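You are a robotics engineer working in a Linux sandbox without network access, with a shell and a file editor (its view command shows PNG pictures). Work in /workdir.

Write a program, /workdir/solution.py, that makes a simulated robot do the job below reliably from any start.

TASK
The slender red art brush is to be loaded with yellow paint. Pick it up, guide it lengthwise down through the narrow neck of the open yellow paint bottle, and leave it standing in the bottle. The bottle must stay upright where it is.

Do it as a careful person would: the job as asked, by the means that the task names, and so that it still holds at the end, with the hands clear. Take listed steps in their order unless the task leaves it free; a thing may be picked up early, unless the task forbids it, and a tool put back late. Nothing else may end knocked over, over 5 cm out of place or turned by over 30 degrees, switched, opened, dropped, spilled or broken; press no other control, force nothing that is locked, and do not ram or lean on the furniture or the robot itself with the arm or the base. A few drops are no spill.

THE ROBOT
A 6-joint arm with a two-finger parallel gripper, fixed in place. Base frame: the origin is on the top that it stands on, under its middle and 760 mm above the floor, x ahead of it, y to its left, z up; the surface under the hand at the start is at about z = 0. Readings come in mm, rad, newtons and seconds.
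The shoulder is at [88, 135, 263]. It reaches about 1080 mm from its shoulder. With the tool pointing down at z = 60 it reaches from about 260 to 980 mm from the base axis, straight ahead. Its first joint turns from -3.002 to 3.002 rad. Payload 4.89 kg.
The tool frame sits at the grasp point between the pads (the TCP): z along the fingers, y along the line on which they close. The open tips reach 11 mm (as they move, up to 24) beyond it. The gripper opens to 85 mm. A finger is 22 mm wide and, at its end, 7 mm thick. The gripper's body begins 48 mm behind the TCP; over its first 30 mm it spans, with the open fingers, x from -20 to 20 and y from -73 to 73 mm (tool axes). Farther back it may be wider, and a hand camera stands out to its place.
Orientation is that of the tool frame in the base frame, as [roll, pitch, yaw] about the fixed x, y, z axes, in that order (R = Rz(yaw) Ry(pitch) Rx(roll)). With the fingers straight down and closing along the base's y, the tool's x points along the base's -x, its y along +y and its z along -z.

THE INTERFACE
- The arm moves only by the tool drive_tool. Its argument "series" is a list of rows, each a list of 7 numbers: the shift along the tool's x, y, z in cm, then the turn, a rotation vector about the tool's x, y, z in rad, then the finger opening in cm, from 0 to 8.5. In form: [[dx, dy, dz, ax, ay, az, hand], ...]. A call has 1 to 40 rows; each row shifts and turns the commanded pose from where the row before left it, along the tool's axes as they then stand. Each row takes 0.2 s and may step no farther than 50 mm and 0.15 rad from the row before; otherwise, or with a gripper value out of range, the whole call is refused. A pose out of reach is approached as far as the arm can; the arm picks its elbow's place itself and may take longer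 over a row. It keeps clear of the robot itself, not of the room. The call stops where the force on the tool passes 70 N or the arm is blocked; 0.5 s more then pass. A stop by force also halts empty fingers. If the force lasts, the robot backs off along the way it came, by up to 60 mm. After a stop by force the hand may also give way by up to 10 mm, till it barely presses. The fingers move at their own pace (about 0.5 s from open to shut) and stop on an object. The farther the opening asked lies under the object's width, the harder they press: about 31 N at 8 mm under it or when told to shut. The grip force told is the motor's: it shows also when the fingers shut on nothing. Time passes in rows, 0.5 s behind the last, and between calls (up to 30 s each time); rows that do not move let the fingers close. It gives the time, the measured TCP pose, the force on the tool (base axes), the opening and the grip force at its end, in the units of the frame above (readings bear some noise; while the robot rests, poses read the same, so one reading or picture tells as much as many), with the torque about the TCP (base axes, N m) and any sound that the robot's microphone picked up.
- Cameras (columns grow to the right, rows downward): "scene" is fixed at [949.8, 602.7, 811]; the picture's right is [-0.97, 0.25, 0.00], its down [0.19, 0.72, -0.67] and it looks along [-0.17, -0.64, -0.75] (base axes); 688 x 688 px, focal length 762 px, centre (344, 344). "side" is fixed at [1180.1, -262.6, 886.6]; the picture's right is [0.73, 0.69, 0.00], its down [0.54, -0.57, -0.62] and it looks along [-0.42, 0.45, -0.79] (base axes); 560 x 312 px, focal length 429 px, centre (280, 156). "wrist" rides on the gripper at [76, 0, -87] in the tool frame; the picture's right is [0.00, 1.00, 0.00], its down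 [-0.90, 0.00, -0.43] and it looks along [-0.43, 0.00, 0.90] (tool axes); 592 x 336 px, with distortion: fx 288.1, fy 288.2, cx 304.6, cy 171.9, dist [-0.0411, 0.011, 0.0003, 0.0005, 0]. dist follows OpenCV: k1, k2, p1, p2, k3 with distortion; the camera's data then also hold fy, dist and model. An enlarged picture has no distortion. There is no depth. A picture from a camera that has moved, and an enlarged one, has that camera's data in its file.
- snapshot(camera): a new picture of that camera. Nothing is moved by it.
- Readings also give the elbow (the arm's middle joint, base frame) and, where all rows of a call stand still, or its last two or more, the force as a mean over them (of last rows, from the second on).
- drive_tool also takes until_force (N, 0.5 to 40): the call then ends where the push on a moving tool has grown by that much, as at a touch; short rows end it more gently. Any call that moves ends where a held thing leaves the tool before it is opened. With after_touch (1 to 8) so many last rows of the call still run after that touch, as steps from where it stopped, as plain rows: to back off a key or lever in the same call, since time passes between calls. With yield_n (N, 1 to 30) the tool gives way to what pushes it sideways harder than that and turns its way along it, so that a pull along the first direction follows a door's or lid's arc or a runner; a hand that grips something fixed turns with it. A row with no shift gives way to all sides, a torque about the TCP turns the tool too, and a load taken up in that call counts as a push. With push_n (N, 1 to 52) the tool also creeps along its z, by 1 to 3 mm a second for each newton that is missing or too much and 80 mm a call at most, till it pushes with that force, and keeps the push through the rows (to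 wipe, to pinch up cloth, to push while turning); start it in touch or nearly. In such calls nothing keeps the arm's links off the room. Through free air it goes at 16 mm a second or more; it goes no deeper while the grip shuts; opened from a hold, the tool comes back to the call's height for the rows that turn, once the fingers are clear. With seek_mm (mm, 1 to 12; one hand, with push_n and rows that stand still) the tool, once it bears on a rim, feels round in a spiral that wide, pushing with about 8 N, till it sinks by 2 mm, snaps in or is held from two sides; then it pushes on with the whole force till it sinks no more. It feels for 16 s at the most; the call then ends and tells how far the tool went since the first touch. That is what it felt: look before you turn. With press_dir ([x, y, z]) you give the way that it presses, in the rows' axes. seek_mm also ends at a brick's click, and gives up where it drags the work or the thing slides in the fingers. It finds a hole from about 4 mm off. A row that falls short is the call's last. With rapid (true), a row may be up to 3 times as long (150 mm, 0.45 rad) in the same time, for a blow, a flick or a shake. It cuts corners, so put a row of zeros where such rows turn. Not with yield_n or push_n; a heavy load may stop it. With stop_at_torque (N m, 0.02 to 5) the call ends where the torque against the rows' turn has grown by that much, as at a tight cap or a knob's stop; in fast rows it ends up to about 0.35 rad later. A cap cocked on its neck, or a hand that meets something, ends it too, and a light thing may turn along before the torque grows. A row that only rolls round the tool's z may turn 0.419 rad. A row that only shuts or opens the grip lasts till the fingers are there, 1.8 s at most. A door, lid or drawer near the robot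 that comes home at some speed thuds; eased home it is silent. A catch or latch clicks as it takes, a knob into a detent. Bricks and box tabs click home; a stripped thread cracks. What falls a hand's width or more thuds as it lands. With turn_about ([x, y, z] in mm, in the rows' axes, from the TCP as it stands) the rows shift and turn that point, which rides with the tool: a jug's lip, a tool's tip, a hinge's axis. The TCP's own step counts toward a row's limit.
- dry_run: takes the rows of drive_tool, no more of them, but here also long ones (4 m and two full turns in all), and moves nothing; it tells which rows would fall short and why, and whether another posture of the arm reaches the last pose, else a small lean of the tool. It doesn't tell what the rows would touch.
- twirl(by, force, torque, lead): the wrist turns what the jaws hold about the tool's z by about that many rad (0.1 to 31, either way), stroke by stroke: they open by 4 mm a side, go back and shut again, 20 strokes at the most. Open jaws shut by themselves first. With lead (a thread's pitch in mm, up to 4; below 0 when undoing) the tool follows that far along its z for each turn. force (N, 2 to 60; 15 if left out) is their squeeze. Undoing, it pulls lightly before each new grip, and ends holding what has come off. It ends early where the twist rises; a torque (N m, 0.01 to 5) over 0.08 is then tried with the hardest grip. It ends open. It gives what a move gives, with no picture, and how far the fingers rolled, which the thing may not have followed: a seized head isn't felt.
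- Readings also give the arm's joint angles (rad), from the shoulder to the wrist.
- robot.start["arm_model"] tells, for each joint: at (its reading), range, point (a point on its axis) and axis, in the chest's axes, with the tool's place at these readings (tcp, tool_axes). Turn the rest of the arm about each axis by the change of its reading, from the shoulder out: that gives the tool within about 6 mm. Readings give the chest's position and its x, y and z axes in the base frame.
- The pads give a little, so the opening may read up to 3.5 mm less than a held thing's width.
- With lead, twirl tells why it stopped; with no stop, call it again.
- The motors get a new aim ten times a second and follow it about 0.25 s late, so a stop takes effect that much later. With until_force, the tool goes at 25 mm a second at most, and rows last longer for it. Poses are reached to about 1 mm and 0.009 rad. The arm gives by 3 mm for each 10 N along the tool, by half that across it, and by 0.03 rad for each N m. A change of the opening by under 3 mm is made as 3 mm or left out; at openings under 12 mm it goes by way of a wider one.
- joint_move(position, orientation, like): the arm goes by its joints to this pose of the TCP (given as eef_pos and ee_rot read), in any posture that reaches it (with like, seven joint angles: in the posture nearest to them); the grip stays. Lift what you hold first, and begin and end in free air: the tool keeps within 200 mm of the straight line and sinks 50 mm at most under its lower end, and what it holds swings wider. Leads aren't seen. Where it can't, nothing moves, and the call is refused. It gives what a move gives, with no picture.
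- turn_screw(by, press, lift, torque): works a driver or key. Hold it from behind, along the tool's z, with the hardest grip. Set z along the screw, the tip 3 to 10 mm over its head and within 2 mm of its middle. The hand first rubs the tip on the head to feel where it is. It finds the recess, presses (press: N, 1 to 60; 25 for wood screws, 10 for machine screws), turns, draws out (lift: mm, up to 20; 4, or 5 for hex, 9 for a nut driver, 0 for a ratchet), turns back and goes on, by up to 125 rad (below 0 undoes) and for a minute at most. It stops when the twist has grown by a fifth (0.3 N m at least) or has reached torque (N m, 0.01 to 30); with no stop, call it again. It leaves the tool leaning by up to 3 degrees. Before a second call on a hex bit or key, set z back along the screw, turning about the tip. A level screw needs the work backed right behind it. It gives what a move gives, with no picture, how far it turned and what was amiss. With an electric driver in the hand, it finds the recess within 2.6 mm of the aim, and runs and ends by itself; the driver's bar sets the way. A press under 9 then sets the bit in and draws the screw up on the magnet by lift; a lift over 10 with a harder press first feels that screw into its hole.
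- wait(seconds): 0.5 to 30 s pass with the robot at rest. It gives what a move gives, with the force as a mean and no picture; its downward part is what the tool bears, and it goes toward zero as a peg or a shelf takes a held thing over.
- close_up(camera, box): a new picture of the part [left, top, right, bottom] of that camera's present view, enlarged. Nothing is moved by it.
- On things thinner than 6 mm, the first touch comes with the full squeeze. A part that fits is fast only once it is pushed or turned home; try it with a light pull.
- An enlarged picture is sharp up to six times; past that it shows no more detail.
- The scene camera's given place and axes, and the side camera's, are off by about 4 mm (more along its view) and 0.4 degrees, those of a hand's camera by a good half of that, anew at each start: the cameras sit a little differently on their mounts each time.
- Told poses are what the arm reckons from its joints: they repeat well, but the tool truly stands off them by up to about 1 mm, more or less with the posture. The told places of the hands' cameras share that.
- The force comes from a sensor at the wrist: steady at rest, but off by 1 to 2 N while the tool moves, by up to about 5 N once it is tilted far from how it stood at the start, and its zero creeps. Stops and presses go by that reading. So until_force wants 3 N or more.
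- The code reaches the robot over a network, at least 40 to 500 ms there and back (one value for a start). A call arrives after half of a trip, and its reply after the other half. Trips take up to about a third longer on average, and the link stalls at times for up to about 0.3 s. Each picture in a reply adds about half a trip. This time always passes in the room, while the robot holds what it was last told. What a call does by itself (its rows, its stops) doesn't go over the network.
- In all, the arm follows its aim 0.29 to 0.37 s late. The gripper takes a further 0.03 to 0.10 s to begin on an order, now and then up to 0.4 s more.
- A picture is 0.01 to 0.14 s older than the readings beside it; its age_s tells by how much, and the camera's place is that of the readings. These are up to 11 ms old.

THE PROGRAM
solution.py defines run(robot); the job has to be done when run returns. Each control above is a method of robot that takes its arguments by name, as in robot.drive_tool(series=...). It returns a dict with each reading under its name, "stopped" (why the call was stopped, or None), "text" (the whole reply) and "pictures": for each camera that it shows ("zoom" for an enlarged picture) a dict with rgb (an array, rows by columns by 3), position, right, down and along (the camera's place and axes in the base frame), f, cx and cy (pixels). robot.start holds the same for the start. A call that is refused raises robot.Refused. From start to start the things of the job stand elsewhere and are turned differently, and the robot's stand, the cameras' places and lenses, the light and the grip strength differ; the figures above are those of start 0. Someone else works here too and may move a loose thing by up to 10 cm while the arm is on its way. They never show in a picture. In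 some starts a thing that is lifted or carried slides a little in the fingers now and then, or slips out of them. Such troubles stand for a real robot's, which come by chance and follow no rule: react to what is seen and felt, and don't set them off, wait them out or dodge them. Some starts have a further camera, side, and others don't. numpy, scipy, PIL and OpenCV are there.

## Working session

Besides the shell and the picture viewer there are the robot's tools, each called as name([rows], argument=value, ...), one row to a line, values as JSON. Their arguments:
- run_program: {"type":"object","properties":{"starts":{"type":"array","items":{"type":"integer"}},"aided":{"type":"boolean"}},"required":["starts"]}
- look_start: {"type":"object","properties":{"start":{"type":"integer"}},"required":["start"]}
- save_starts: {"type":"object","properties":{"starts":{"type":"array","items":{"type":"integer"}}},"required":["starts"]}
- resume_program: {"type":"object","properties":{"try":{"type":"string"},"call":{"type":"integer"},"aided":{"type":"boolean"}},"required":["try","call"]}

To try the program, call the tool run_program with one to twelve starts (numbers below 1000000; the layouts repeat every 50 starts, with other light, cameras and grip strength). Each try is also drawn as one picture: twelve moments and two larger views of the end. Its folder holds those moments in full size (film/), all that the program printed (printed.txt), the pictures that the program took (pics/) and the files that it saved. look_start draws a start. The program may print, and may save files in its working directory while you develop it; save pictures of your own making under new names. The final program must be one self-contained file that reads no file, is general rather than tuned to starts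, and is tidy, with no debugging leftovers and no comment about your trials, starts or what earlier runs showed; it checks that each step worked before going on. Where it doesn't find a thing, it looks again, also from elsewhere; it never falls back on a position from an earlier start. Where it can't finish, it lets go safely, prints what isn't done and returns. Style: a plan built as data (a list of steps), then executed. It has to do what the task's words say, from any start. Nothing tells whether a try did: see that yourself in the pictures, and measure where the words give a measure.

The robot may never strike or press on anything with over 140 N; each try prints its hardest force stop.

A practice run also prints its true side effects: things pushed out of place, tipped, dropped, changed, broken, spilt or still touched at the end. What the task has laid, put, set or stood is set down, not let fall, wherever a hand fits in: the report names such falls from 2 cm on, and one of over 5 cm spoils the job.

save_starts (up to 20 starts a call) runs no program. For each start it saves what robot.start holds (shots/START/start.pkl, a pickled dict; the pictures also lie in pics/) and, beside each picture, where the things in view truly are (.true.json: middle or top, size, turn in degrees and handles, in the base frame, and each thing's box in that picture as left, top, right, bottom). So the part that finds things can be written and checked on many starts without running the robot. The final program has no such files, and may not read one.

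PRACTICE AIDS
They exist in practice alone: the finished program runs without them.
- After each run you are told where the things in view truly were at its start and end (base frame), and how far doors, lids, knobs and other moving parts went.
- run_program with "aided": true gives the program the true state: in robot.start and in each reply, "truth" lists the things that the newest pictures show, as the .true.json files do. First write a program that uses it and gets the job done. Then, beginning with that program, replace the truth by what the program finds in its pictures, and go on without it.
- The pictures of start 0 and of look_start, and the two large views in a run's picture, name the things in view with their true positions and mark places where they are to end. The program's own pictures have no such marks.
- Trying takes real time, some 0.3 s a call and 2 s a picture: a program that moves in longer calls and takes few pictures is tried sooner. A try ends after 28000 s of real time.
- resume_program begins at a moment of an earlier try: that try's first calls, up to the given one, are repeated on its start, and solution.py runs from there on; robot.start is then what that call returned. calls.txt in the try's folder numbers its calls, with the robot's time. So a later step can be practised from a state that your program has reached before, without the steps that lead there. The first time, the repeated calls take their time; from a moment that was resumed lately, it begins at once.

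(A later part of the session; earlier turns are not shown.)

```bash
cd /workdir && cat src/c_arm.py src/d_table.py src/e_plan.py
```

```text
# ---------------------------------------------------------------- the arm

def tool_axes(azimuth, lean):
    """Tool axes with level jaws: x (the camera's side) toward azimuth, z leaning that way."""
    azimuth, lean = np.broadcast_arrays(azimuth, lean)
    h, c, s = heading(azimuth), np.cos(lean)[..., None], np.sin(lean)[..., None]
    x, z = c * h + s * UP, s * h - c * UP
    return np.stack([x, np.cross(z, x), z], -1)


def hand_balls(opening):
    """Balls (x, y, z, radius) in the tool frame that cover the hand; the fingers come first."""
    y = opening / 2
    side = [(-5, y + 4, 18, 7), (5, y + 4, 18, 7), (0, y + 6, 2, 12), (0, y + 8, -16, 15),
            (0, 14 + 0.8 * y, -34, 20), (0, 32 + 0.45 * y, -50, 20), (0, 48 + 0.15 * y, -68, 18)]
    both = [(x, s * y, z, r) for x, y, z, r in side for s in (-1, 1)]
    body = [(0, 0, -75, 36), (0, 0, -110, 43), (0, 0, -150, 44), (0, 0, -195, 44), (0, 0, -255, 46),
            (-46, 0, -92, 28), (55, 0, -115, 16), (82, 0, -96, 27)]
    return np.array(both + body, float)


FINGER_BALLS = 8


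class Arm:
    """Kinematics of the arm in the posture in which it starts: elbow up, wrist down."""

    def __init__(self, start):
        model = start["arm_model"]
        chest = np.array(start["chest position"], float)
        base, shoulder, _, elbow, wrist1, wrist2, wrist3 = np.array(model["point"], float)
        side = np.array(model["axis"][1], float)

        def span(a, b):
            return length(b - a - dot(b - a, side) * side)

        self.pivot = base + chest
        self.upper, self.fore = span(shoulder, elbow), span(elbow, wrist1)
        self.sideways = [dot(p - base, side) for p in (shoulder, wrist1, wrist2)]
        self.link = abs(dot(wrist3 - wrist2, np.array(model["axis"][5], float)))
        self.tool = dot(np.array(model["tcp"], float) - wrist2, np.array(model["axis"][6], float))
        self.limits = np.delete(np.array(model["range"], float), 2, 0)

    def joints(self, position, axes):
        """Joint angles for poses, and the room (mm) left to the nearest bound of the reach."""
        x, z = axes[..., 0], axes[..., 2]
        wrist = position - self.tool * z - self.pivot
        radius = length(wrist[..., :2])
        pan = azimuth_of(wrist) - np.arcsin(np.minimum(self.sideways[2] / radius, 1))
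        out, left = heading(pan), heading(pan + np.pi / 2)
        swivel = np.arccos(np.clip(dot(z, left), -1, 1))
        pitch = np.arctan2(-dot(z, out), -z[..., 2])
        link = np.cos(pitch)[..., None] * out - np.sin(pitch)[..., None] * UP
        ahead, above = dot(wrist - self.link * link, out), (wrist - self.link * link)[..., 2]
        far = np.hypot(ahead, above)
        cosine = (far ** 2 - self.upper ** 2 - self.fore ** 2) / (2 * self.upper * self.fore)
        bend = np.arccos(np.clip(cosine, -1, 1))
        lift = np.arctan2(ahead, above) - np.arctan2(self.fore * np.sin(bend),
                                                     self.upper + self.fore * np.cos(bend))
        roll = np.arctan2(dot(x, np.cross(link, z)), -dot(x, link))
        angles = np.stack([pan, lift, bend, lift + bend - pitch, swivel, roll], -1)
        slack = np.minimum(angles - self.limits[:, 0], self.limits[:, 1] - angles)
        room = np.min([self.upper + self.fore - far, radius - self.sideways[2] - 40,
                       400 * slack.min(-1) - 10, 200 * (np.sin(swivel) - 0.3)], 0)
        return angles, room

    def skeleton(self, angles):
        """Tool position, tool axes and the points where the links meet."""
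        pan, lift, bend, tilt, swivel, roll = (a[..., None] for a in np.moveaxis(angles, -1, 0))
        out, left = heading(pan[..., 0]), heading(pan[..., 0] + np.pi / 2)

        def ray(from_up):
            return np.sin(from_up) * out + np.cos(from_up) * UP

        elbow = self.pivot + self.upper * ray(lift)
        fore_end = elbow + self.fore * ray(lift + bend)
        link = ray(lift + bend - tilt + np.pi / 2)
        z = np.sin(swivel) * ray(lift + bend - tilt + np.pi) + np.cos(swivel) * left
        x = np.sin(roll) * np.cross(link, z) - np.cos(roll) * link
        upper_side, fore_side, wrist_side = (d * left for d in self.sideways)
        wrist = fore_end + wrist_side + self.link * link
        points = dict(shoulder=self.pivot + upper_side, upper_end=elbow + upper_side,
                      elbow=elbow + fore_side, fore_end=fore_end + fore_side,
                      wrist2=fore_end + wrist_side, wrist=wrist, left=left, link=link)
        return wrist + self.tool * z, np.stack([x, np.cross(z, x), z], -1), points

    def balls(self, angles, opening):
        """Centres and radii of balls round the hand and the links, and how many are the hand's."""
        position, axes, at = self.skeleton(angles)
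        hand = hand_balls(opening)
        centres = [position[..., None, :] + np.einsum("...ij,kj->...ki", axes, hand[:, :3])]
        radii = [hand[:, 3]]
        links = [(at["wrist"] + 25 * at["link"], at["wrist2"] - 25 * at["link"], 4, 48),
                 (at["wrist2"], at["fore_end"] - 25 * at["left"], 5, 50),
                 (at["fore_end"], at["elbow"], 8, 50),
                 (at["upper_end"], at["shoulder"], 7, 66)]
        for a, b, count, radius in links:
            centres.append(np.moveaxis(np.linspace(a, b, count), 0, -2))
            radii.append(np.full(count, radius))
        return np.concatenate(centres, -2), np.concatenate(radii), len(hand)


# ---------------------------------------------------------------- the table and what stands on it

class Table:
    """The table's outline and the room taken by other things, carved from several pictures.

    Whatever is in line with bare table in some picture is free; the rest may be taken.
    """

    CELL = 8.0
    ORIGIN = np.array([100.0, -600.0, 4.0])
    SHAPE = (170, 165, 20)

    def __init__(self):
        self.points = self.ORIGIN + self.CELL * np.stack(np.indices(self.SHAPE), -1)
        self.free = np.zeros(self.SHAPE, bool)
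        self.bare_votes = np.zeros(self.SHAPE[:2])
        self.votes = np.zeros(self.SHAPE[:2])
        self.inland = self.gap = None

    def add(self, view, on_table, balls):
        """Take in a picture; on_table are points on the table, balls cover the robot."""
        light = cv2.GaussianBlur(view.rgb.max(-1), (0, 0), 0.8)
        robot = np.zeros(light.shape, np.uint8)
        for centre, radius in zip(*balls):
            depth = dot(centre - view.eye, view.axes[2])
            if depth > radius:
                pixel = view.project(centre)[0]
                size = 1.15 * radius * view.focal[0] * length(centre - view.eye) / depth ** 2
                cv2.circle(robot, [int(c) for c in np.clip(pixel, -1e4, 1e4)], int(size), 1, -1)
        shown = 1.0 - robot
        samples = view.sample(light, on_table)[0][view.sample(shown, on_table)[0] > 0.9]
        if len(samples) < 40:
            return
        bare = light < 1.4 * np.percentile(samples, 35) + 8
        bare |= cv2.dilate((view.redness() > 0.2).astype(np.uint8), np.ones((3, 3))) > 0
        scale = view.focal[0] / length(on_table.mean(0) - view.eye)
        speck = cv2.getStructuringElement(cv2.MORPH_ELLIPSE, (int(16 * scale) | 1,) * 2)
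        things = cv2.morphologyEx((~bare).astype(np.uint8), cv2.MORPH_CLOSE, np.ones((3, 3)))
        things = cv2.morphologyEx(things, cv2.MORPH_OPEN, speck) | (view.yellowness() > 0.6)
        bare = shown * (1.0 - cv2.dilate(things, speck[::2, ::2]))
        ground = self.points[:, :, 0] * [1, 1, 0]
        self.free |= view.sample(bare, self.points)[0] > 0.9
        self.bare_votes += view.sample(bare, ground)[0] > 0.9
        self.votes += view.sample(shown, ground)[0] > 0.9

    def settle(self, mouth):
        """Work out the distances to the table's edge and to things other than the bottle."""
        ground = self.points[:, :, 0] * [1, 1, 0]
        bare = ndimage.binary_opening(self.bare_votes > 0.6 * self.votes, iterations=2)
        bare &= self.votes >= 2
        parts, count = ndimage.label(bare)
        outline = np.zeros(bare.shape, np.uint8)
        if count:
            largest = parts == 1 + np.argmax(np.bincount(parts.ravel())[1:])
            cv2.fillConvexPoly(outline, cv2.convexHull(cv2.findNonZero(largest.astype(np.uint8))), 1)
        self.inland = ndimage.distance_transform_edt(outline) * self.CELL
        taken = ~self.free & (self.inland > 20)[..., None] & (self.votes >= 2)[..., None]
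        taken &= (length((ground - mouth)[..., :2]) > 48)[..., None]
        parts, _ = ndimage.label(taken)
        taken &= np.isin(parts, parts[:, :, 0])
        self.taken = taken
        self.gap = ndimage.distance_transform_edt(~taken) * self.CELL - self.CELL / 2

    def cells(self, points):
        return np.moveaxis((points - self.ORIGIN) / self.CELL, -1, 0)

    def to_edge(self, points):
        return ndimage.map_coordinates(self.inland, self.cells(points)[:2], order=1)

    def to_things(self, points):
        gap = ndimage.map_coordinates(self.gap, self.cells(points), order=1, mode="nearest")
        return np.hypot(np.maximum(gap, 0), np.maximum(points[..., 2] - self.points[0, 0, -1, 2], 0))


def to_bottle(points, mouth):
    """Distance of points from the bottle under mouth."""
    radius, height = length((points - mouth)[..., :2]), points[..., 2]
    body = np.hypot(np.maximum(radius - 26, 0), np.maximum(height - 128, 0))
    neck = np.hypot(np.maximum(radius - 16, 0), np.maximum(height - RIM_HEIGHT, 0))
    return np.minimum(body, neck)


# ---------------------------------------------------------------- choosing poses and ways

Grip = namedtuple("Grip", "station skew flip lean opening")
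APPROACH = 110.0
HOVER = 24.0


def brush_points(brush, count=16):
    stations = np.linspace(0, BRUSH_LENGTH, count)[:, None]
    return brush.butt[..., None, :] + stations * brush.along[..., None, :]


def in_base(held, position, axes):
    """A brush given in the tool frame, as it is in the base frame."""
    return Brush(position + axes @ held.butt, axes @ held.along)


def grasp_pose(brush, grip):
    """The pose in which the fingers stand on the table on both sides of the brush."""
    azimuth = azimuth_of(brush.along) + grip.skew + grip.flip
    axes = tool_axes(azimuth, grip.lean)
    corner = -PAD_HALF_WIDTH * np.clip(grip.lean / (30 * DEG), -1, 1)
    ahead = corner * np.cos(grip.lean) + TIP_REACH * np.sin(grip.lean)
    height = TIP_REACH * np.cos(grip.lean) + PAD_HALF_WIDTH * np.abs(np.sin(grip.lean))
    place = (brush.butt + np.asarray(grip.station)[..., None] * brush.along) * [1, 1, 0]
    return place - ahead[..., None] * heading(azimuth) + height[..., None] * UP, axes


def swung(brush, grip, share=1.0):
    """The brush as it lies when the closing fingers have turned it into line with them."""
    station = np.asarray(grip.station)[..., None]
    along = heading(azimuth_of(brush.along) + share * grip.skew)
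    return Brush(brush.butt + station * (brush.along - along), along)


def held_by(grip):
    """Where a grip is expected to hold the brush, in the tool frame."""
    lying = Brush(BRUSH_REST_HEIGHT * UP, EX)
    position, axes = grasp_pose(lying, grip._replace(skew=0.0))
    return Brush((lying.butt - position) @ axes, lying.along @ axes)


def hanging_pose(held, azimuth, tip):
    """The pose that hangs the brush upright with its tip at a point, the hand toward azimuth."""
    axes = tool_axes(azimuth, np.arctan2(held.along[2], held.along[0]) - np.pi / 2)
    axes = Rotation.from_rotvec(np.cross(axes @ held.along, -UP)).as_matrix() @ axes
    return tip - axes @ (held.butt + BRUSH_LENGTH * held.along), axes


def sighting_tip(mouth, azimuth, side):
    """Where the brush hangs beside the bottle while the hand camera looks at the mouth."""
    return mouth + 85 * heading(azimuth) + 40 * side * heading(azimuth + np.pi / 2) - 25 * UP


def straight(start, goal, count):
    """Poses along a straight line, without the first."""
    share = np.linspace(0, 1, count + 1)[1:, None]
    turn = Rotation.from_matrix(goal[1] @ start[1].T).as_rotvec()
    return start[0] + share * (goal[0] - start[0]), Rotation.from_rotvec(share * turn).as_matrix() @ start[1]


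def dislike(distance, scale):
    return np.exp(-np.clip(distance, -3 * scale, 30 * scale) / scale)


class Planner:
    """Chooses poses that are within reach and clear of the table, the things and the arm."""

    def __init__(self, arm):
        self.arm = arm
        self.table = None
        self.mouth = None

    def to_obstacles(self, points):
        if self.table is None:
            return points[..., 2] - RIM_HEIGHT - 20
        return np.minimum(self.table.to_things(points), to_bottle(points, self.mouth) - 6)

    def judge(self, position, axes, opening, held=None):
        """The room left in the reach and the smallest gap to anything, for each pose."""
        angles, room = self.arm.joints(position, axes)
        centres, radii, hand = self.arm.balls(angles, opening)
        gaps = [self.to_obstacles(centres) - radii,
                (centres[..., 2] - radii - 6)[..., FINGER_BALLS:],
                length(centres - [0, 0, 100])[..., :hand] - radii[:hand] - 230]
        near_links = length(centres[..., :hand - 5, None, :] - centres[..., None, -13:, :])
        gaps.append((near_links - radii[:hand - 5, None] - radii[-13:]).min(-1) - 10)
        if held is not None:
            gaps.append(self.to_obstacles(brush_points(in_base(held, position, axes))) - 5)
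        return room, np.concatenate(gaps, -1).min(-1)

    def worst(self, poses, opening, held=None):
        return np.min([self.judge(*pose, opening, held) for pose in poses], 0)

    def grip_cost(self, brush, grips):
        """How awkward it is to come down on the brush with each grip; inf where it cannot be done."""
        position, axes = grasp_pose(brush, grips)
        room, gap = self.worst([(position + h * UP, axes) for h in (0, 30, 70, APPROACH)],
                               np.max(grips.opening))
        for share in (0.5, 1.0):
            swing = to_bottle(brush_points(swung(brush, grips, share)), self.mouth).min(-1) - 12
            gap = np.minimum(gap, np.where(grips.skew == 0, np.inf, swing))
        cost = 2 * dislike(room, 15) + 2 * dislike(gap, 10) + (grips.skew / (20 * DEG)) ** 2
        return np.where((room > 4) & (gap > 0), cost, np.inf)

    def dipping_grip(self, brush, eyes):
        """A grip at the end of the handle with which the brush can be dipped, or None."""
        skew, lean = combinations(np.array([0, -7, 7, -14, 14]) * DEG, np.array([40, 45, 35, 30]) * DEG)
        cost = self.grip_cost(brush, Grip(DIP_STATION, skew, 0.0, lean, 24.0))
        cost += ((lean - 40 * DEG) / (15 * DEG)) ** 2
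        for i in np.argsort(cost)[:np.isfinite(cost).sum()]:
            grip = Grip(DIP_STATION, skew[i], 0.0, lean[i], 24.0)
            if self.dipping_sides(held_by(grip), eyes):
                return grip
        return None

    def shifting_grips(self, brush):
        """Grips near the balance point for laying the brush down elsewhere, the best first."""
        station, skew, flip, lean = combinations(
            np.arange(50.0, 165.0, 14.0), np.arange(-56, 57, 7) * DEG, [0, np.pi], np.arange(-24, 49, 8) * DEG)
        opening = np.round(24 + 24 * np.abs(np.tan(skew)))
        cost = np.zeros(len(station))
        for width in np.unique(opening):
            at = opening == width
            cost[at] = self.grip_cost(brush, Grip(station[at], skew[at], flip[at], lean[at], width))
        cost += ((station - BALANCE_STATION) / 60) ** 2 + (lean / (45 * DEG)) ** 2 + (lean < -20 * DEG)
        return [Grip(station[i], skew[i], flip[i], lean[i], opening[i])
                for i in np.argsort(cost)[:min(np.isfinite(cost).sum(), 12)]]

    def resting_place(self, grip, near):
        """A free place where a grip can lay the brush and a dipping grip can take it, or None."""
        x, y, azimuth = combinations(np.arange(400.0, 1000.0, 25.0), np.arange(-400.0, 401.0, 25.0),
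                                     np.arange(-180, 180, 15) * DEG)
        along = heading(azimuth)
        middle = np.stack([x, y, np.full(len(x), BRUSH_REST_HEIGHT)], -1)
        points = brush_points(Brush(middle - BRUSH_LENGTH / 2 * along, along), 10)
        space = np.minimum(self.to_obstacles(points), self.table.to_edge(points) - 25).min(-1)
        fit = space > 12
        places = Brush(points[fit, 0], along[fit])
        if not fit.any():
            return None
        cost = 3 * dislike(space[fit], 25) + length(middle[fit] - near) / 300
        for taking in (grip._replace(skew=0.0, opening=24.0), Grip(DIP_STATION, 0.0, 0.0, 40 * DEG, 24.0)):
            position, axes = grasp_pose(places, taking)
            room, gap = self.worst([(position + h * UP, axes) for h in (0, APPROACH)], 24.0)
            cost += np.where((room > 10) & (gap > 5), 2 * dislike(room, 30) + 2 * dislike(gap, 20), np.inf)
        best = np.argmin(cost)
        return Brush(places.butt[best], places.along[best]) if np.isfinite(cost[best]) else None

    def hidden(self, pose, opening, eye, points):
        """Whether the robot in each pose comes between an eye and any of some points."""
        centres, radii, _ = self.arm.balls(self.arm.joints(*pose)[0], opening)
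        sight = (np.asarray(points) - eye)[..., None, :, :]
        centres = (centres - eye)[..., :, None, :]
        share = np.clip(dot(centres, sight) / dot(sight, sight), 0, 1)
        return (length(centres - share[..., None] * sight) < radii[:, None] + 4).any((-1, -2))

    def dipping_sides(self, held, eyes, angles=None):
        """Sides (azimuth, hand) from which the brush can be dipped under a fixed camera's eye."""
        azimuth, side = combinations(np.arange(-180, 180, 5) * DEG, [-1, 1])
        bottom = self.mouth * [1, 1, 0] + (BOTTLE_FLOOR + 6) * UP
        hover = hanging_pose(held, azimuth, self.mouth + HOVER * UP)
        sighting = hanging_pose(held, azimuth, sighting_tip(self.mouth, azimuth, side[:, None]))
        deep = hanging_pose(held, azimuth, bottom + 25 * UP)
        room, gap = np.minimum(self.worst([(hover[0] + 20 * UP, hover[1]), deep], 6.0),
                               self.judge(*sighting, 6.0, held))
        room = np.minimum(room, self.arm.joints(*hanging_pose(held, azimuth, bottom))[1])
        watched = self.mouth + np.array([0, HOVER + 60, HOVER + 120])[:, None] * UP
        view = np.zeros(len(azimuth))
        for eye, worth in eyes:
            crossing = np.abs(np.sin(azimuth - azimuth_of(eye - self.mouth)))
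            clear = ~self.hidden(hover, 6.0, eye, watched) & ~self.hidden(sighting, 6.0, eye, watched[:1])
            view = np.maximum(view, worth * crossing * clear)
        cost = 4 * (1 - view) ** 2 + 2 * dislike(room, 15) + dislike(gap, 15)
        if angles is not None:
            cost += 0.1 * np.abs(self.arm.joints(*hover)[0] - angles).sum(-1)
        cost[(room < 4) | (gap < 0)] = np.inf
        return [(azimuth[i], side[i]) for i in np.argsort(cost)[:np.isfinite(cost).sum()]]

    def looking_pose(self, target, mount, angles, avoid):
        """A pose from which the hand camera looks down on target, unlike the places in avoid."""
        azimuth, lean, distance = combinations(np.arange(-180, 180, 15) * DEG,
                                               np.arange(-45, 31, 15) * DEG, [330.0, 400.0, 480.0])
        axes = tool_axes(azimuth, lean)
        sight = axes @ [-np.sin(13 * DEG), 0, np.cos(13 * DEG)]
        eye = target - (distance - target[2] / 2)[:, None] * sight
        position = eye - axes @ mount
        room, gap = self.judge(position, axes, 85.0)
        cost = 3 * (1 + sight[:, 2]) + distance / 400 + dislike(room, 15) + dislike(gap, 15)
        cost += 0.1 * np.abs(self.arm.joints(position, axes)[0] - angles).sum(-1)
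        for place in avoid:
            cost += 3 * dislike(length(eye - place), 100)
        cost[(room < 8) | (gap < 5) | (position[:, 2] < RIM_HEIGHT + 70)] = np.inf
        best = np.argmin(cost)
        return (position[best], axes[best]) if np.isfinite(cost[best]) else None

    def way(self, start, goal, opening, held):
        """Poses from start to goal: up, across by the joints and down; None if nothing is clear."""
        ends = self.worst([start, goal], opening, held)
        best, best_cost = None, np.inf
        for height, pull in product((70, 130, 200, 270, 340, 410), (0, 40, 110)):
            corners = []
            for position, axes in (start, goal):
                raised = position + max(height - position[2], 0) * UP
                if self.arm.joints(raised, axes)[1] < 15:
                    raised = raised - pull * unit(position * [1, 1, 0])
                corners.append((raised, axes))
            first, last = (self.arm.joints(*corner)[0] for corner in corners)
            across = self.arm.skeleton(np.linspace(first, last, 41)[1:])[:2]
            legs = [straight(start, corners[0], 12), across, straight(corners[1], goal, 12)]
            position, axes = (np.concatenate(part) for part in zip(*legs))
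            room, gap = self.judge(position, axes, opening, held)
            steps = length(np.diff(position, axis=0, prepend=[start[0]])) + 1
            cost = steps @ (1 + 30 * dislike(gap, 15))
            if held is not None:
                points = brush_points(in_base(held, position, axes), 3)
                if points[12:-12, :, 2].min() < 25:
                    continue
                cost += 3 * steps @ dislike(self.table.to_edge(points[:, 1]), 40)
            if room.min() > min(ends[0], 3) - 1 and gap.min() > min(ends[1], 0) - 2 and cost < best_cost:
                best, best_cost = (position, axes), cost
        return best
```

```bash
cd /workdir && cat src/f_aim.py src/g_job.py
```

```text
# ---------------------------------------------------------------- aiming

Sight = namedtuple("Sight", "camera eye point pose")


def fit_aim(expected, pinch, mouth_sights, line_sights, ferrule_sights):
    """The held brush (tool frame), the mouth and the worst misfit in units of its spread.

    Each camera's mounting error is fitted as well, so that it drops out of the offset between
    brush and mouth.  The brush is known to run through the point pinch between the pads.
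    """
    cameras = sorted({s.camera for s in mouth_sights + line_sights})
    frame = np.array([expected.along, EY, np.cross(expected.along, EY)])
    station = dot(pinch - expected.butt, expected.along)
    spreads = [15.0, 0.5, 2.0, 2 * DEG, 10 * DEG, 40.0, 40.0, 1.0]
    for camera in cameras:
        spreads += [2.0] * 3 + [0.25 * DEG] * 3 if camera == "wrist" else [4.5] * 3 + [0.45 * DEG] * 3

    def unpack(scaled):
        x = scaled * spreads
        along = unit(np.r_[1, x[3:5]] @ frame)
        butt = pinch + x[1:3] @ frame[1:] + (x[0] - station) * along
        return Brush(butt, along), mouth_sights[-1].point + x[5:8], dict(zip(cameras, x[8:].reshape(-1, 2, 3)))

    def misfits(scaled):
        held, mouth, errors = unpack(scaled)

        def ray(sight):
            shift, turn = errors[sight.camera] @ sight.pose[1].T if sight.camera == "wrist" else errors[sight.camera]
            way = unit(sight.point - sight.eye)
            return sight.eye + shift, unit(way + np.cross(turn, way))

        out = [scaled]
        for sight in mouth_sights:
            eye, way = ray(sight)
            out.append(np.cross(mouth - eye, way) / 0.6)
        for sight in line_sights:
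            (eye, way), brush = ray(sight), in_base(held, *sight.pose)
            out.append([dot(brush.butt - eye, unit(np.cross(way, brush.along))) / 0.5])
        for sight in ferrule_sights:
            (eye, way), brush = ray(sight), in_base(held, *sight.pose)
            lengthwise = unit(brush.along - dot(brush.along, way) * way)
            out.append([dot(brush.butt + HANDLE_LENGTH * brush.along - eye, lengthwise) / 2.0])
        return np.concatenate(out)

    fit = optimize.least_squares(misfits, np.zeros(len(spreads)))
    held, mouth, _ = unpack(fit.x)
    return held, mouth, np.abs(fit.fun[5:]).max()


# ---------------------------------------------------------------- the robot

class Hand:
    """Moves the tool and takes pictures."""

    def __init__(self, robot):
        self.robot = robot
        self.reading = robot.start
        self.opening = min(robot.start["grip_width"], 85.0)
        self.first_views = {name: View(name, p) for name, p in robot.start["pictures"].items()}
        self.fixed = [name for name in ("scene", "side") if name in self.first_views]
        self.mount = (self.first_views["wrist"].eye - self.pose[0]) @ self.pose[1]

    @property
    def pose(self):
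        return (np.array(self.reading["eef_pos"], float),
                Rotation.from_euler("xyz", self.reading["ee_rot"]).as_matrix())

    @property
    def width(self):
        return self.reading["grip_width"]

    def follow(self, positions, axes, step=35.0, **options):
        """Go through poses in rows of at most step mm; tells why it stopped, or None."""
        positions, axes = np.r_[[self.pose[0]], positions], Rotation.from_matrix(np.r_[[self.pose[1]], axes])
        turns = (axes[:-1].inv() * axes[1:]).as_rotvec()
        effort = np.maximum(length(np.diff(positions, axis=0)) / step, length(turns) / 0.12)
        marks = np.r_[0, np.cumsum(effort + 1e-6)]
        shares = np.interp(np.linspace(0, marks[-1], int(marks[-1]) + 2)[1:], marks, range(len(marks)))
        index = np.minimum(shares.astype(int), len(turns) - 1)
        part = (shares - index)[:, None]
        targets = positions[index] + part * (positions[index + 1] - positions[index])
        facings = (axes[index] * Rotation.from_rotvec(part * turns[index])).as_matrix()
        for first in range(0, len(targets), 40):
            (here, facing), rows = self.pose, []
            for target, new_facing in zip(targets[first:first + 40], facings[first:first + 40]):
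                turn = Rotation.from_matrix(facing.T @ new_facing).as_rotvec()
                rows.append([*map(float, (target - here) @ facing / 10), *map(float, turn), self.opening / 10])
                here, facing = target, new_facing
            self.reading = self.robot.drive_tool(series=rows, **options)
            if self.reading["stopped"]:
                return self.reading["stopped"]
        return None

    def line(self, pose, step=25.0, **options):
        return self.follow([pose[0]], [pose[1]], step, **options)

    def shift(self, offset, step=25.0, **options):
        return self.line((self.pose[0] + offset, self.pose[1]), step, **options)

    def set_opening(self, opening):
        self.opening = float(opening)
        self.reading = self.robot.drive_tool(series=[[0, 0, 0, 0, 0, 0, self.opening / 10]] * 2)

    def snapshot(self, camera):
        return View(camera, self.robot.snapshot(camera=camera)["pictures"][camera])

    def close_up(self, whole, points, margin):
        """An enlarged new picture of what whole shows within margin mm of points, or None."""
        pixels, inside = whole.project(points)
        if not np.any(inside):
            return None
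        pad = margin * whole.focal[0] / length(np.mean(points, 0) - whole.eye)
        box = np.clip([pixels.min(0) - pad, pixels.max(0) + pad], 0, whole.size)
        reply = self.robot.close_up(camera=whole.camera, box=[int(c) for c in box.ravel()])
        return View(whole.camera, reply["pictures"]["zoom"])


# ---------------------------------------------------------------- the job

WORK_MIDDLE = np.array([700.0, 0.0, 0.0])
SEARCH_PLACES = [(800, 0), (500, 50), (1050, 50), (750, 300), (750, -300), (450, 350), (450, -300)]


class Job:
    def __init__(self, robot):
        self.hand = Hand(robot)
        self.arm = Arm(robot.start)
        self.planner = Planner(self.arm)
        self.table = Table()
        self.unmapped = [(view, self.robot_balls()) for view in self.hand.first_views.values()]
        self.mouth = None
        self.mouth_by_camera = {}
        self.mouth_sights = []
        self.brush = None
        self.grip = None
        self.held = None
        self.side = None
        self.poor_sides = []
        self.viewpoints = []
        self.in_bottle = False

    # ------------------------------------------------ helpers

    def angles(self):
        return self.arm.joints(*self.hand.pose)[0]

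    def robot_balls(self):
        return self.arm.balls(self.angles(), self.hand.width)[:2]

    def eyes(self):
        """Places of the fixed cameras that have the mouth in their picture, with their worth."""
        views = [self.hand.first_views[name] for name in self.hand.fixed]
        return [(view.eye, 1.0 if view.camera == "scene" else 0.8) for view in views
                if view.project(self.mouth + np.outer([0, HOVER + 110], UP))[1].all()]

    def set_mouth(self, mouth):
        self.mouth = self.planner.mouth = mouth

    def check_hold(self):
        if self.held is not None and self.hand.width < 1.8:
            self.held = None
            raise StepFailed("the brush has slipped out of the fingers")

    def check_move(self, stopped):
        self.check_hold()
        if stopped:
            raise StepFailed(f"a move was cut short ({stopped})")

    def travel(self, pose):
        way = self.planner.way(self.hand.pose, pose, self.hand.width, self.held)
        if way is None:
            raise StepFailed("there is no clear way for the arm")
        self.check_move(self.hand.follow(*way, step=40.0 if self.held is None else 28.0))

    def look_at(self, target):
        """A hand camera picture of a place, from somewhere that has not failed already."""
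        pose = self.planner.looking_pose(target, self.hand.mount, self.angles(), self.viewpoints)
        if pose is None:
            return None
        self.travel(pose)
        view = self.hand.snapshot("wrist")
        self.viewpoints.append(view.eye)
        self.unmapped.append((view, self.robot_balls()))
        return view

    def search_views(self):
        """New pictures of the table: by the fixed cameras, then by the hand from place to place."""
        for camera in self.hand.fixed:
            yield self.hand.snapshot(camera)
        for x, y in SEARCH_PLACES:
            view = self.look_at(np.array([x, y, 0.0]))
            if view is not None:
                yield view
                yield self.hand.snapshot(self.hand.fixed[0])

    def mouth_in(self, whole, guess, half):
        zoom = self.hand.close_up(whole, [guess], half + 18)
        return None if zoom is None else fit_mouth(zoom, guess, half)

    def bottle_in(self, view, middle, half):
        guess, match = spot_bottle(view, middle, half)
        return self.mouth_in(view, guess, 30.0) if match > 0.45 else None

    def watch_bottle(self):
        """Look at the mouth with each fixed camera that has it in sight; fails if it has moved."""
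        sights = []
        for camera in self.hand.fixed:
            whole, before = self.hand.first_views[camera], self.mouth_by_camera.get(camera)
            if self.planner.hidden(self.hand.pose, self.hand.width, whole.eye, [self.mouth]):
                continue
            seen = self.mouth_in(whole, self.mouth if before is None else before, 22.0)
            if seen is None:
                seen = self.bottle_in(self.hand.snapshot(camera), self.mouth, 160.0)
            if seen is None:
                continue
            moved = length(seen - self.mouth) > 25 if before is None else length(seen - before) > 3
            if moved:
                self.set_mouth(seen if before is None else self.mouth + seen - before)
                self.mouth_by_camera, self.mouth_sights = {camera: seen}, []
                raise StepFailed("the bottle has been moved")
            self.mouth_by_camera[camera] = seen
            sights.append(Sight(camera, whole.eye, seen, None))
        return sights

    def update_table(self):
        middle = (self.mouth + self.brush.butt + BALANCE_STATION * self.brush.along) / 2
        on_table = plane_grid(middle * [0.9, 0.9, 0], EX, EY, 300, 110, 10).reshape(-1, 3)
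        for view, balls in self.unmapped:
            self.table.add(view, on_table, balls)
        self.unmapped = []
        self.table.settle(self.mouth)
        self.planner.table = self.table

    def recheck_brush(self):
        """Correct the brush's place by a hand camera picture; fails if it lies elsewhere."""
        view, (butt, along) = self.hand.snapshot("wrist"), self.brush
        trace = trace_handle(view, view.redness(), butt + HANDLE_LENGTH / 2 * along, along, UP)
        if trace is None or trace.match < HANDLE_MATCH:
            raise StepFailed("the brush no longer lies where it was seen")
        pinch = butt + self.grip.station * along
        butt, along = trace.brush
        if trace.ferrule is not None:
            butt = trace.ferrule - HANDLE_LENGTH * along
        elif trace.seen[1] - trace.seen[0] < 150:
            butt = butt + (dot(pinch - butt, along) - self.grip.station) * along
        if length(butt + self.grip.station * along - pinch) > 12 or dot(along, self.brush.along) < np.cos(6 * DEG):
            raise StepFailed("the brush has been moved")
        self.brush = Brush(butt, along)

    def touch_table(self, pose):
        """Come down gently from just above a pose in which the fingers stand on the table."""
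        touched = self.hand.line((pose[0] - 3 * UP, pose[1]), 1.0, until_force=3.0)
        if touched and self.hand.pose[0][2] > pose[0][2] + 3.5:
            return False
        self.hand.shift((0.4 if touched else pose[0][2] - self.hand.pose[0][2]) * UP)
        return True

    def take(self, grip):
        """Come down on the brush, looking again on the way, then pinch and lift it."""
        self.grip = grip
        self.hand.opening = grip.opening
        position, axes = grasp_pose(self.brush, grip)
        self.travel((position + APPROACH * UP, axes))
        self.watch_bottle()
        for height in (45.0, 4.0):
            self.recheck_brush()
            position, axes = grasp_pose(self.brush, grip)
            self.check_move(self.hand.line((position + height * UP, axes), 15.0))
        self.recheck_brush()
        if not self.touch_table(grasp_pose(self.brush, grip)):
            raise StepFailed("the fingers came down on something")
        self.hand.set_opening(0)
        if not 2.5 < self.hand.width < 16:
            self.hand.set_opening(grip.opening)
            raise StepFailed("the fingers did not close on the brush")
        self.held = held_by(grip)
        self.check_move(self.hand.shift(45 * UP, 12.0))

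    def lay_down(self):
        """Lay the held brush on a free part of the table and lift the hand off it."""
        place = self.planner.resting_place(self.grip, in_base(self.held, *self.hand.pose).butt + BALANCE_STATION * in_base(self.held, *self.hand.pose).along)
        if place is None:
            raise StepFailed("there is no free place for the brush")
        position, axes = grasp_pose(place, self.grip._replace(skew=0.0))
        self.travel((position + 45 * UP, axes))
        self.check_move(self.hand.line((position + 5 * UP, axes), 12.0))
        self.touch_table((position, axes))
        self.held, self.brush = None, place
        self.hand.set_opening(24)
        self.hand.shift(70 * UP, 15.0)

    def measure_aim(self):
        """Fit the held brush and the mouth to new pictures; tells whether a fixed camera saw both."""
        pose = self.hand.pose
        expected = in_base(self.held, *pose)
        fixed_sights = self.watch_bottle()
        views = [self.hand.close_up(self.hand.first_views[sight.camera], brush_points(expected, 3), 35)
                 for sight in fixed_sights]
        lines, ferrules = [], []
        for view in filter(None, views + [self.hand.snapshot("wrist")]):
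            trace = find_upheld_brush(view, expected)
            if trace is not None and trace.match > HANDLE_MATCH:
                butt, along = trace.brush
                lines += [Sight(view.camera, view.eye, butt + s * along, pose) for s in trace.seen]
                if trace.ferrule is not None:
                    ferrules.append(Sight(view.camera, view.eye, trace.ferrule, pose))
        if not any(sight.camera == "wrist" for sight in lines):
            raise StepFailed("the hand camera does not see the brush between the fingers")
        nominal = held_by(self.grip)
        held, mouth, misfit = fit_aim(self.held, nominal.butt + self.grip.station * nominal.along,
                                      self.mouth_sights + fixed_sights, lines, ferrules)
        if misfit > 4.5:
            raise StepFailed("the cameras disagree about the brush and the mouth")
        self.held = held
        self.set_mouth(mouth)
        return len(lines) > 2

    def tip(self):
        brush = in_base(self.held, *self.hand.pose)
        return brush.butt + BRUSH_LENGTH * brush.along

    def over_mouth(self, height):
        """The pose that hangs the brush on the bottle's axis with its tip at a height."""
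        return hanging_pose(self.held, self.side[0], self.mouth * [1, 1, 0] + height * UP)

    def off_axis(self):
        """How far the brush's line passes from the middle of the mouth."""
        brush = in_base(self.held, *self.hand.pose)
        return length(np.cross(self.mouth - brush.butt, brush.along))

    def back_off(self):
        """After a failure: draw a held brush out of the bottle, or lift the empty hand."""
        height = self.hand.pose[0][2]
        if self.held is not None and self.in_bottle:
            self.hand.shift((RIM_HEIGHT + HOVER - self.tip()[2]) * UP, 10.0)
            self.in_bottle = False
        elif self.held is None and height < APPROACH:
            self.hand.shift((APPROACH - height + 20) * UP, 15.0)

    # ------------------------------------------------ steps

    def find_bottle(self):
        for view in self.search_views():
            mouth = self.bottle_in(view, WORK_MIDDLE, 620.0)
            if mouth is not None:
                self.set_mouth(mouth)
                self.mouth_by_camera = {} if view.camera == "wrist" else {view.camera: mouth}
                return
        raise StepFailed("no camera sees the open yellow bottle")

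    def find_brush(self):
        if self.hand.opening < 85:
            self.hand.opening = 85.0
        self.viewpoints = []

        def guesses():
            if self.brush is not None:
                yield self.brush
            for view in self.search_views():
                trace = find_lying_brush(view, WORK_MIDDLE, 620.0)
                if trace is not None:
                    yield trace.brush

        for guess in guesses():
            middle = guess.butt + BRUSH_LENGTH / 2 * guess.along
            view = self.look_at(middle)
            trace = view and find_lying_brush(view, middle, 240.0)
            if trace and trace.match > 0.75 and trace.seen[1] - trace.seen[0] > 145:
                self.brush = trace.brush
                return
        raise StepFailed("no camera sees the red brush on the table")

    def survey(self):
        self.viewpoints = []
        view = self.look_at(self.mouth)
        mouth = view and self.bottle_in(view, self.mouth, 160.0)
        if mouth is None:
            raise StepFailed("the hand camera does not see the bottle's mouth")
        if length(mouth - self.mouth) > 25:
            self.mouth_by_camera = {}
        self.set_mouth(mouth)
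        self.update_table()

    def arrange_brush(self):
        if self.planner.dipping_grip(self.brush, self.eyes()):
            return
        middle = self.brush.butt + BALANCE_STATION * self.brush.along
        grips = (g for g in self.planner.shifting_grips(self.brush) if self.planner.resting_place(g, middle))
        grip = next(grips, None)
        if grip is None:
            raise StepFailed("the brush cannot be reached where it lies")
        self.take(grip)
        self.lay_down()
        self.find_brush()

    def pick_up(self):
        grip = self.planner.dipping_grip(self.brush, self.eyes())
        if grip is None:
            raise StepFailed("the end of the handle cannot be reached")
        self.take(grip)

    def bring_to_bottle(self):
        sides = self.planner.dipping_sides(self.held, self.eyes(), self.angles())
        fresh = [s for s in sides if all(np.cos(s[0] - a) < np.cos(18 * DEG) for a in self.poor_sides)]
        if not sides:
            raise StepFailed("the brush cannot be held upright over the bottle")
        self.side = (fresh or sides)[0]
        self.travel(hanging_pose(self.held, self.side[0], sighting_tip(self.mouth, *self.side)))
        self.watch_bottle()
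        view = self.hand.snapshot("wrist")
        seen = self.mouth_in(view, self.mouth, 25.0)
        if seen is None:
            self.poor_sides.append(self.side[0])
            raise StepFailed("the hand camera does not see the bottle's mouth")
        self.mouth_sights = [Sight("wrist", view.eye, seen, self.hand.pose)]
        self.measure_aim()

    def aim(self):
        position, axes = self.over_mouth(RIM_HEIGHT + HOVER + 12)
        self.check_move(self.hand.line((np.r_[self.hand.pose[0][:2], position[2]], axes)))
        self.check_move(self.hand.line((position, axes)))
        for height in (HOVER, HOVER - 5, HOVER - 10):
            self.check_move(self.hand.line(self.over_mouth(RIM_HEIGHT + height), 10.0))
            if not self.measure_aim() and len(self.poor_sides) < 2:
                self.poor_sides.append(self.side[0])
                raise StepFailed("no fixed camera sees the brush over the mouth")
            if self.off_axis() < 3.0:
                return
        raise StepFailed("the brush does not settle over the mouth")

    def lower(self):
        self.in_bottle = True
        for height in (RIM_HEIGHT + 6, RIM_HEIGHT - 35, 70.0, BOTTLE_FLOOR + 12):
            self.check_move(self.hand.line(self.over_mouth(height), 5.0, until_force=4.0))
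            if height == RIM_HEIGHT - 35:
                self.measure_aim()
            if self.off_axis() > 8:
                raise StepFailed("the brush is not in the middle of the neck")
        spare = self.hand.pose[0][2] - 26 - RIM_HEIGHT - 3
        touched = self.hand.shift(-min(spare, 24) * UP, 1.5, until_force=3.0)
        self.check_hold()
        if not touched and self.tip()[2] > BOTTLE_FLOOR + 12:
            raise StepFailed("the bristles do not reach the bottom")

    def release(self):
        self.hand.set_opening(44)
        self.held = None
        self.check_move(self.hand.shift(90 * heading(self.side[0]) + 40 * UP, 15.0))

    def confirm(self):
        standing = Brush(self.mouth * [1, 1, 0] + (BOTTLE_FLOOR + BRUSH_LENGTH) * UP, -UP)
        for camera in ["wrist"] + self.hand.fixed:
            whole = self.hand.snapshot(camera)
            zoom = self.hand.close_up(whole, [standing.butt, self.mouth], 45)
            mouth = zoom and fit_mouth(zoom, self.mouth, 22.0)
            trace = zoom and find_upheld_brush(zoom, standing)
            if mouth is not None and trace is not None:
                butt, along = trace.brush
                if abs(dot(mouth - butt, unit(np.cross(along, butt - zoom.eye)))) < MOUTH_RADIUS:
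                    return
        self.in_bottle = False
        raise StepFailed("the brush is not seen standing in the bottle")

    def clear_away(self):
        self.hand.shift(40 * heading(self.side[0]) + 100 * UP)

    def give_up(self):
        """Let go without dropping anything, and lift the hand."""
        if self.held is not None:
            self.lay_down()


Step = namedtuple("Step", "name action retry")

PLAN = [
    Step("find the bottle", Job.find_bottle, "find the bottle"),
    Step("find the brush", Job.find_brush, "find the brush"),
    Step("survey the table", Job.survey, "find the bottle"),
    Step("lay the brush ready", Job.arrange_brush, "find the brush"),
    Step("pick up the brush", Job.pick_up, "find the brush"),
    Step("bring it to the bottle", Job.bring_to_bottle, "bring it to the bottle"),
    Step("aim at the mouth", Job.aim, "bring it to the bottle"),
    Step("lower it to the bottom", Job.lower, "bring it to the bottle"),
    Step("let go", Job.release, "check that it stands"),
    Step("check that it stands", Job.confirm, "find the bottle"),
    Step("clear the hand away", Job.clear_away, "clear the hand away"),
]
MOST_FAILURES = 12


def run(robot):
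    job = Job(robot)
    names = [step.name for step in PLAN]
    index = failures = 0
    while index < len(PLAN):
        step, was_holding = PLAN[index], job.held is not None
        try:
            step.action(job)
            index += 1
        except (StepFailed, robot.Refused) as problem:
            print(f"{step.name}: {problem}")
            failures += 1
            job.back_off()
            if failures > MOST_FAILURES:
                job.give_up()
                print("Not done:", ", ".join(names[index:]))
                return
            lost = was_holding and job.held is None
            index = names.index("find the brush" if lost and not job.in_bottle else "let go" if lost else step.retry)
    print("The brush stands in the yellow paint bottle.")
```

```bash
cd /workdir && cat dev/hooks.py; ls runs runs/006_start0; cat runs/006_start0/log.txt | cut -c1-260
```

```text
# ======== development hooks ========
import pickle, time
np.set_printoptions(precision=1, suppress=True, linewidth=200)
_T = {}
import builtins
def print(*a):
    with open('log.txt', 'a') as f: builtins.print(*a, file=f)
    if not str(a[0]).startswith((' ', 'STEP')): builtins.print(*a)
def _truth(r):
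    for t in r.get('truth') or []: _T[t['name']] = t
class _Proxy:
    def __init__(s, robot):
        s._r = robot; s.Refused = robot.Refused; s.start = dict(robot.start); s.n = 0; _truth(robot.start)
        if NO_SIDE: s.start['pictures'] = {k: v for k, v in robot.start['pictures'].items() if k != 'side'}
    def __getattr__(s, k):
        f = getattr(s._r, k)
        def g(**kw):
            r = f(**kw); s.n += 1; _truth(r)
            if k == 'drive_tool':
                print('  #%d drive t=%.0f' % (s.n, r['t']), len(kw['series']), r['eef_pos'], 'w', r['grip_width'], 'F', r['ft_force'], (r['stopped'] or '')[:60], r.get('sound', '') or '')
            else:
                p = list(r['pictures'].values())[0]
                pickle.dump((kw, p, dict(_T)), open('v%03d_%s_%s.pkl' % (s.n, k[:4], kw['camera']), 'wb'))
            return r
        return g
def _wrap(name, post):
    f = getattr(Job, name)
    def g(self, *a):
        try: out = f(self, *a)
        finally: post(self)
        return out
    setattr(Job, name, g); return g
def _brush_err(j, b):
    t = _T.get('art brush')
    if t is None or b is None: return ''
    return 'centre err %s true yaw %s tilt %s' % (b.butt + 112.5 * b.along - t['centre'], t['yaw'], t['tilt'])
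def _after_aim(j):
    if j.held is None: return
    b = in_base(j.held, *j.hand.pose); n = held_by(j.grip); t = _T.get('yellow paint bottle')
    print('  AIM #%d off %.1f tip %s pitch %.1f yaw %.1f slide %.1f mouth %s' % (j.hand.robot.n, j.off_axis(), j.tip(), (np.arctan2(j.held.along[2], j.held.along[0]) - j.grip.lean) / DEG, j.held.along[1] / DEG, dot(j.held.butt - n.butt, n.along), j.mouth), _brush_err(j, b), '' if t is None else 'mouth err %s' % (j.mouth - t['centre'])[:2])
_wrap('measure_aim', _after_aim)
_wrap('recheck_brush', lambda j: print('  LOOK #%d' % j.hand.robot.n, j.brush.butt, '%.1f' % (azimuth_of(j.brush.along) / DEG), _brush_err(j, j.brush)))
_take = Job.take
def take(j, g):
    print('  GRIP st %.0f skew %.0f flip %.0f lean %.0f open %.0f' % (g.station, g.skew / DEG, g.flip / DEG, g.lean / DEG, g.opening), 'room,gap', np.array(j.planner.judge(*grasp_pose(j.brush, g), g.opening)))
    return _take(j, g)
Job.take = take
_ut = Job.update_table
def ut(j):
    pickle.dump((j.unmapped and [(vars(v), b) for v, b in j.unmapped], j.mouth, tuple(j.brush)), open('map%03d.pkl' % j.hand.robot.n, 'wb')); _ut(j)
Job.update_table = ut
_fa = fit_aim
def fit_aim(*a):
    r = _fa(*a); print('  FIT mouth', [s.camera for s in a[2]], 'lines', [s.camera for s in a[3][::2]], 'ferrule', [s.camera for s in a[4]], 'misfit %.1f' % r[2]); return r
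def _logged(st):
    def g(j):
        print('STEP', st.name); st.action(j)
        if st.name == 'bring it to the bottle': print('  side', j.side[0] / DEG, j.side[1])
    return st._replace(action=g)
PLAN[:] = [_logged(st) for st in PLAN]
_run = run
def run(robot): _run(_Proxy(robot))
runs:
003_start20
004_start33
005_start20
005_start22
005_start24
005_start33
006_start0
006_start1
006_start11
006_start13
006_start15
006_start18
006_start2
006_start3
006_start32
006_start4
006_start7
006_start9

runs/006_start0:
calls.txt
film
film.png
log.txt
map008.pkl
map040.pkl
map045.pkl
map050.pkl
map055.pkl
map060.pkl
map065.pkl
map070.pkl
map075.pkl
map080.pkl
map085.pkl
map090.pkl
map095.pkl
pics
printed.txt
solution.py
v001_snap_scene.pkl
v002_clos_scene.pkl
v003_snap_scene.pkl
v005_snap_wrist.pkl
v007_snap_wrist.pkl
v008_clos_wrist.pkl
v010_clos_scene.pkl
v011_clos_side.pkl
v012_snap_wrist.pkl
v014_snap_wrist.pkl
v016_snap_wrist.pkl
v022_clos_scene.pkl
v023_clos_side.pkl
v024_snap_wrist.pkl
v025_clos_wrist.pkl
v026_clos_scene.pkl
v027_clos_side.pkl
v028_clos_scene.pkl
v029_clos_side.pkl
v030_snap_wrist.pkl
v034_snap_wrist.pkl
v035_snap_scene.pkl
v037_snap_wrist.pkl
v039_snap_wrist.pkl
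v040_clos_wrist.pkl
v042_snap_wrist.pkl
v044_snap_wrist.pkl
v045_clos_wrist.pkl
v047_snap_wrist.pkl
v049_snap_wrist.pkl
v050_clos_wrist.pkl
v052_snap_wrist.pkl
v054_snap_wrist.pkl
v055_clos_wrist.pkl
v057_snap_wrist.pkl
v059_snap_wrist.pkl
v060_clos_wrist.pkl
v062_snap_wrist.pkl
v064_snap_wrist.pkl
v065_clos_wrist.pkl
v067_snap_wrist.pkl
v069_snap_wrist.pkl
v070_clos_wrist.pkl
v072_snap_wrist.pkl
v074_snap_wrist.pkl
v075_clos_wrist.pkl
v077_snap_wrist.pkl
v079_snap_wrist.pkl
v080_clos_wrist.pkl
v082_snap_wrist.pkl
v084_snap_wrist.pkl
v085_clos_wrist.pkl
v087_snap_wrist.pkl
v089_snap_wrist.pkl
v090_clos_wrist.pkl
v092_snap_wrist.pkl
v094_snap_wrist.pkl
v095_clos_wrist.pkl
STEP find the bottle
STEP find the brush
  #4 drive t=5 10 [853.6, -23.2, 238.2] w 85.2 F [-0.4, -0.4, -0.2]  
STEP survey the table
  #6 drive t=10 21 [964.9, 118.3, 282.7] w 85.2 F [-2.0, -0.4, -1.7]  
STEP lay the brush ready
STEP pick up the brush
  GRIP st 48 skew -14 flip 0 lean 30 open 24 room,gap [22.7 29.9]
  #9 drive t=14 11 [885.9, -88.8, 137.2] w 23.9 F [0.2, 0.0, -0.6]  
  LOOK #12 [ 913.1 -125.3    4.7] 127.7 centre err [ 2.3 -3.2 -0.3] true yaw 127.0 tilt 0
  #13 drive t=16 5 [884.0, -90.4, 71.2] w 23.9 F [0.1, -0.4, -0.3]  
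  LOOK #14 [ 913.1 -125.3    4.7] 127.7 centre err [ 2.3 -3.3 -0.3] true yaw 127.0 tilt 0
  #15 drive t=18 3 [885.6, -89.5, 30.3] w 23.9 F [0.1, -0.5, 0.4]  
  LOOK #16 [ 910.9 -122.     4.7] 127.7 centre err [ 0.   0.  -0.3] true yaw 127.0 tilt 0
  #17 drive t=20 9 [883.6, -88.0, 27.0] w 23.9 F [0.3, -0.5, -0.3] stopped in row 9: the force on the tool changed by as much a 
  #18 drive t=21 1 [883.6, -88.0, 27.0] w 23.9 F [0.0, 0.1, -0.4]  
  #19 drive t=23 2 [883.8, -88.0, 27.4] w 5.3 F [0.1, 0.0, 0.8]  
  #20 drive t=24 4 [883.8, -88.0, 71.8] w 5.3 F [-0.1, -0.4, -0.8]  
STEP bring it to the bottle
  #21 drive t=30 23 [939.3, 102.4, 308.0] w 5.3 F [-4.5, -0.8, -5.2]  
  FIT mouth ['wrist', 'scene', 'side'] lines ['scene', 'side', 'wrist'] ferrule ['scene', 'side'] misfit 0.9
  AIM #30 off 98.9 tip [959.8 103.8 122.3] pitch -1.3 yaw -1.8 slide 6.4 mouth [1028.   176.9  153.3] centre err [-0.3 -0.1 -3.3] true yaw -64.0 tilt 90 mouth err [-0.  -1.1]
  side -160.0 1
STEP aim at the mouth
  #31 drive t=33 3 [939.6, 102.2, 373.8] w 5.3 F [-4.3, -1.1, -4.8]  
  #32 drive t=34 4 [1005.2, 167.1, 375.5] w 0.0 F [-4.7, -0.8, -4.0] stopped in row 4: the held thing left the tool; the commande 
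aim at the mouth: the brush has slipped out of the fingers
STEP find the brush
  #33 drive t=37 10 [844.3, -32.9, 237.6] w 85.2 F [0.2, -0.4, -0.4]  
  #36 drive t=44 25 [984.4, 239.8, 270.5] w 85.2 F [-2.7, -1.6, -2.3]  
STEP survey the table
  #38 drive t=46 3 [944.5, 225.1, 284.1] w 85.2 F [-1.7, -1.6, -2.5]  
STEP lay the brush ready
lay the brush ready: the brush cannot be reached where it lies
STEP find the brush
  #41 drive t=48 3 [1017.3, 224.2, 271.9] w 85.2 F [-2.5, -0.5, -1.5]  
STEP survey the table
  #43 drive t=50 3 [931.2, 204.3, 282.6] w 85.2 F [-2.3, -1.1, -2.1]  
STEP lay the brush ready
lay the brush ready: the brush cannot be reached where it lies
STEP find the brush
  #46 drive t=52 3 [1018.0, 223.5, 271.9] w 85.2 F [-2.4, -1.2, -1.8]  
STEP survey the table
  #48 drive t=54 3 [931.2, 204.1, 283.9] w 85.2 F [-2.2, -1.6, -2.6]  
STEP lay the brush ready
lay the brush ready: the brush cannot be reached where it lies
STEP find the brush
  #51 drive t=56 3 [1018.3, 223.2, 271.7] w 85.2 F [-2.8, -1.1, -1.9]  
STEP survey the table
  #53 drive t=58 3 [930.9, 203.7, 283.0] w 85.2 F [-2.6, -0.9, -3.2]  
STEP lay the brush ready
lay the brush ready: the brush cannot be reached where it lies
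STEP find the brush
  #56 drive t=60 3 [1018.0, 223.4, 272.2] w 85.2 F [-2.2, -1.0, -2.6]  
STEP survey the table
  #58 drive t=62 3 [932.0, 204.0, 283.5] w 85.2 F [-2.1, -0.9, -2.4]  
STEP lay the brush ready
lay the brush ready: the brush cannot be reached where it lies
STEP find the brush
  #61 drive t=64 3 [1018.4, 223.3, 272.0] w 85.2 F [-2.1, -1.4, -2.3]  
STEP survey the table
  #63 drive t=66 3 [931.5, 204.1, 283.3] w 85.2 F [-1.9, -1.0, -2.1]  
STEP lay the brush ready
lay the brush ready: the brush cannot be reached where it lies
STEP find the brush
  #66 drive t=68 3 [1018.2, 223.0, 272.0] w 85.2 F [-1.7, -1.1, -2.0]  
STEP survey the table
  #68 drive t=70 3 [932.1, 203.8, 282.8] w 85.2 F [-2.1, -0.9, -2.3]  
STEP lay the brush ready
lay the brush ready: the brush cannot be reached where it lies
STEP find the brush
  #71 drive t=72 3 [1018.4, 223.1, 271.9] w 85.2 F [-2.2, -1.0, -1.9]  
STEP survey the table
  #73 drive t=74 3 [931.5, 203.2, 282.8] w 85.2 F [-2.3, -1.1, -2.2]  
STEP lay the brush ready
lay the brush ready: the brush cannot be reached where it lies
STEP find the brush
  #76 drive t=76 3 [1018.5, 223.7, 272.8] w 85.2 F [-2.1, -1.2, -2.0]  
STEP survey the table
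  #78 drive t=78 3 [931.3, 203.6, 283.1] w 85.2 F [-1.9, -1.0, -2.1]  
STEP lay the brush ready
lay the brush ready: the brush cannot be reached where it lies
STEP find the brush
  #81 drive t=80 3 [1017.6, 224.5, 271.6] w 85.2 F [-2.3, -1.1, -2.5]  
STEP survey the table
  #83 drive t=82 3 [931.4, 203.2, 283.7] w 85.2 F [-1.8, -1.2, -2.1]  
STEP lay the brush ready
lay the brush ready: the brush cannot be reached where it lies
STEP find the brush
  #86 drive t=84 3 [1018.1, 224.1, 271.8] w 85.2 F [-2.0, -1.4, -1.7]  
STEP survey the table
  #88 drive t=86 3 [932.3, 203.6, 283.4] w 85.2 F [-2.4, -1.2, -2.3]  
STEP lay the brush ready
lay the brush ready: the brush cannot be reached where it lies
STEP find the brush
  #91 drive t=89 3 [1017.9, 223.8, 272.1] w 85.2 F [-2.4, -1.3, -2.0]  
STEP survey the table
  #93 drive t=91 3 [931.0, 203.3, 282.6] w 85.2 F [-1.7, -1.2, -2.2]  
STEP lay the brush ready
lay the brush ready: the brush cannot be reached where it lies
Not done: lay the brush ready, pick up the brush, bring it to the bottle, aim at the mouth, lower it to the bottom, let go, check that it stands, clear the hand away
```

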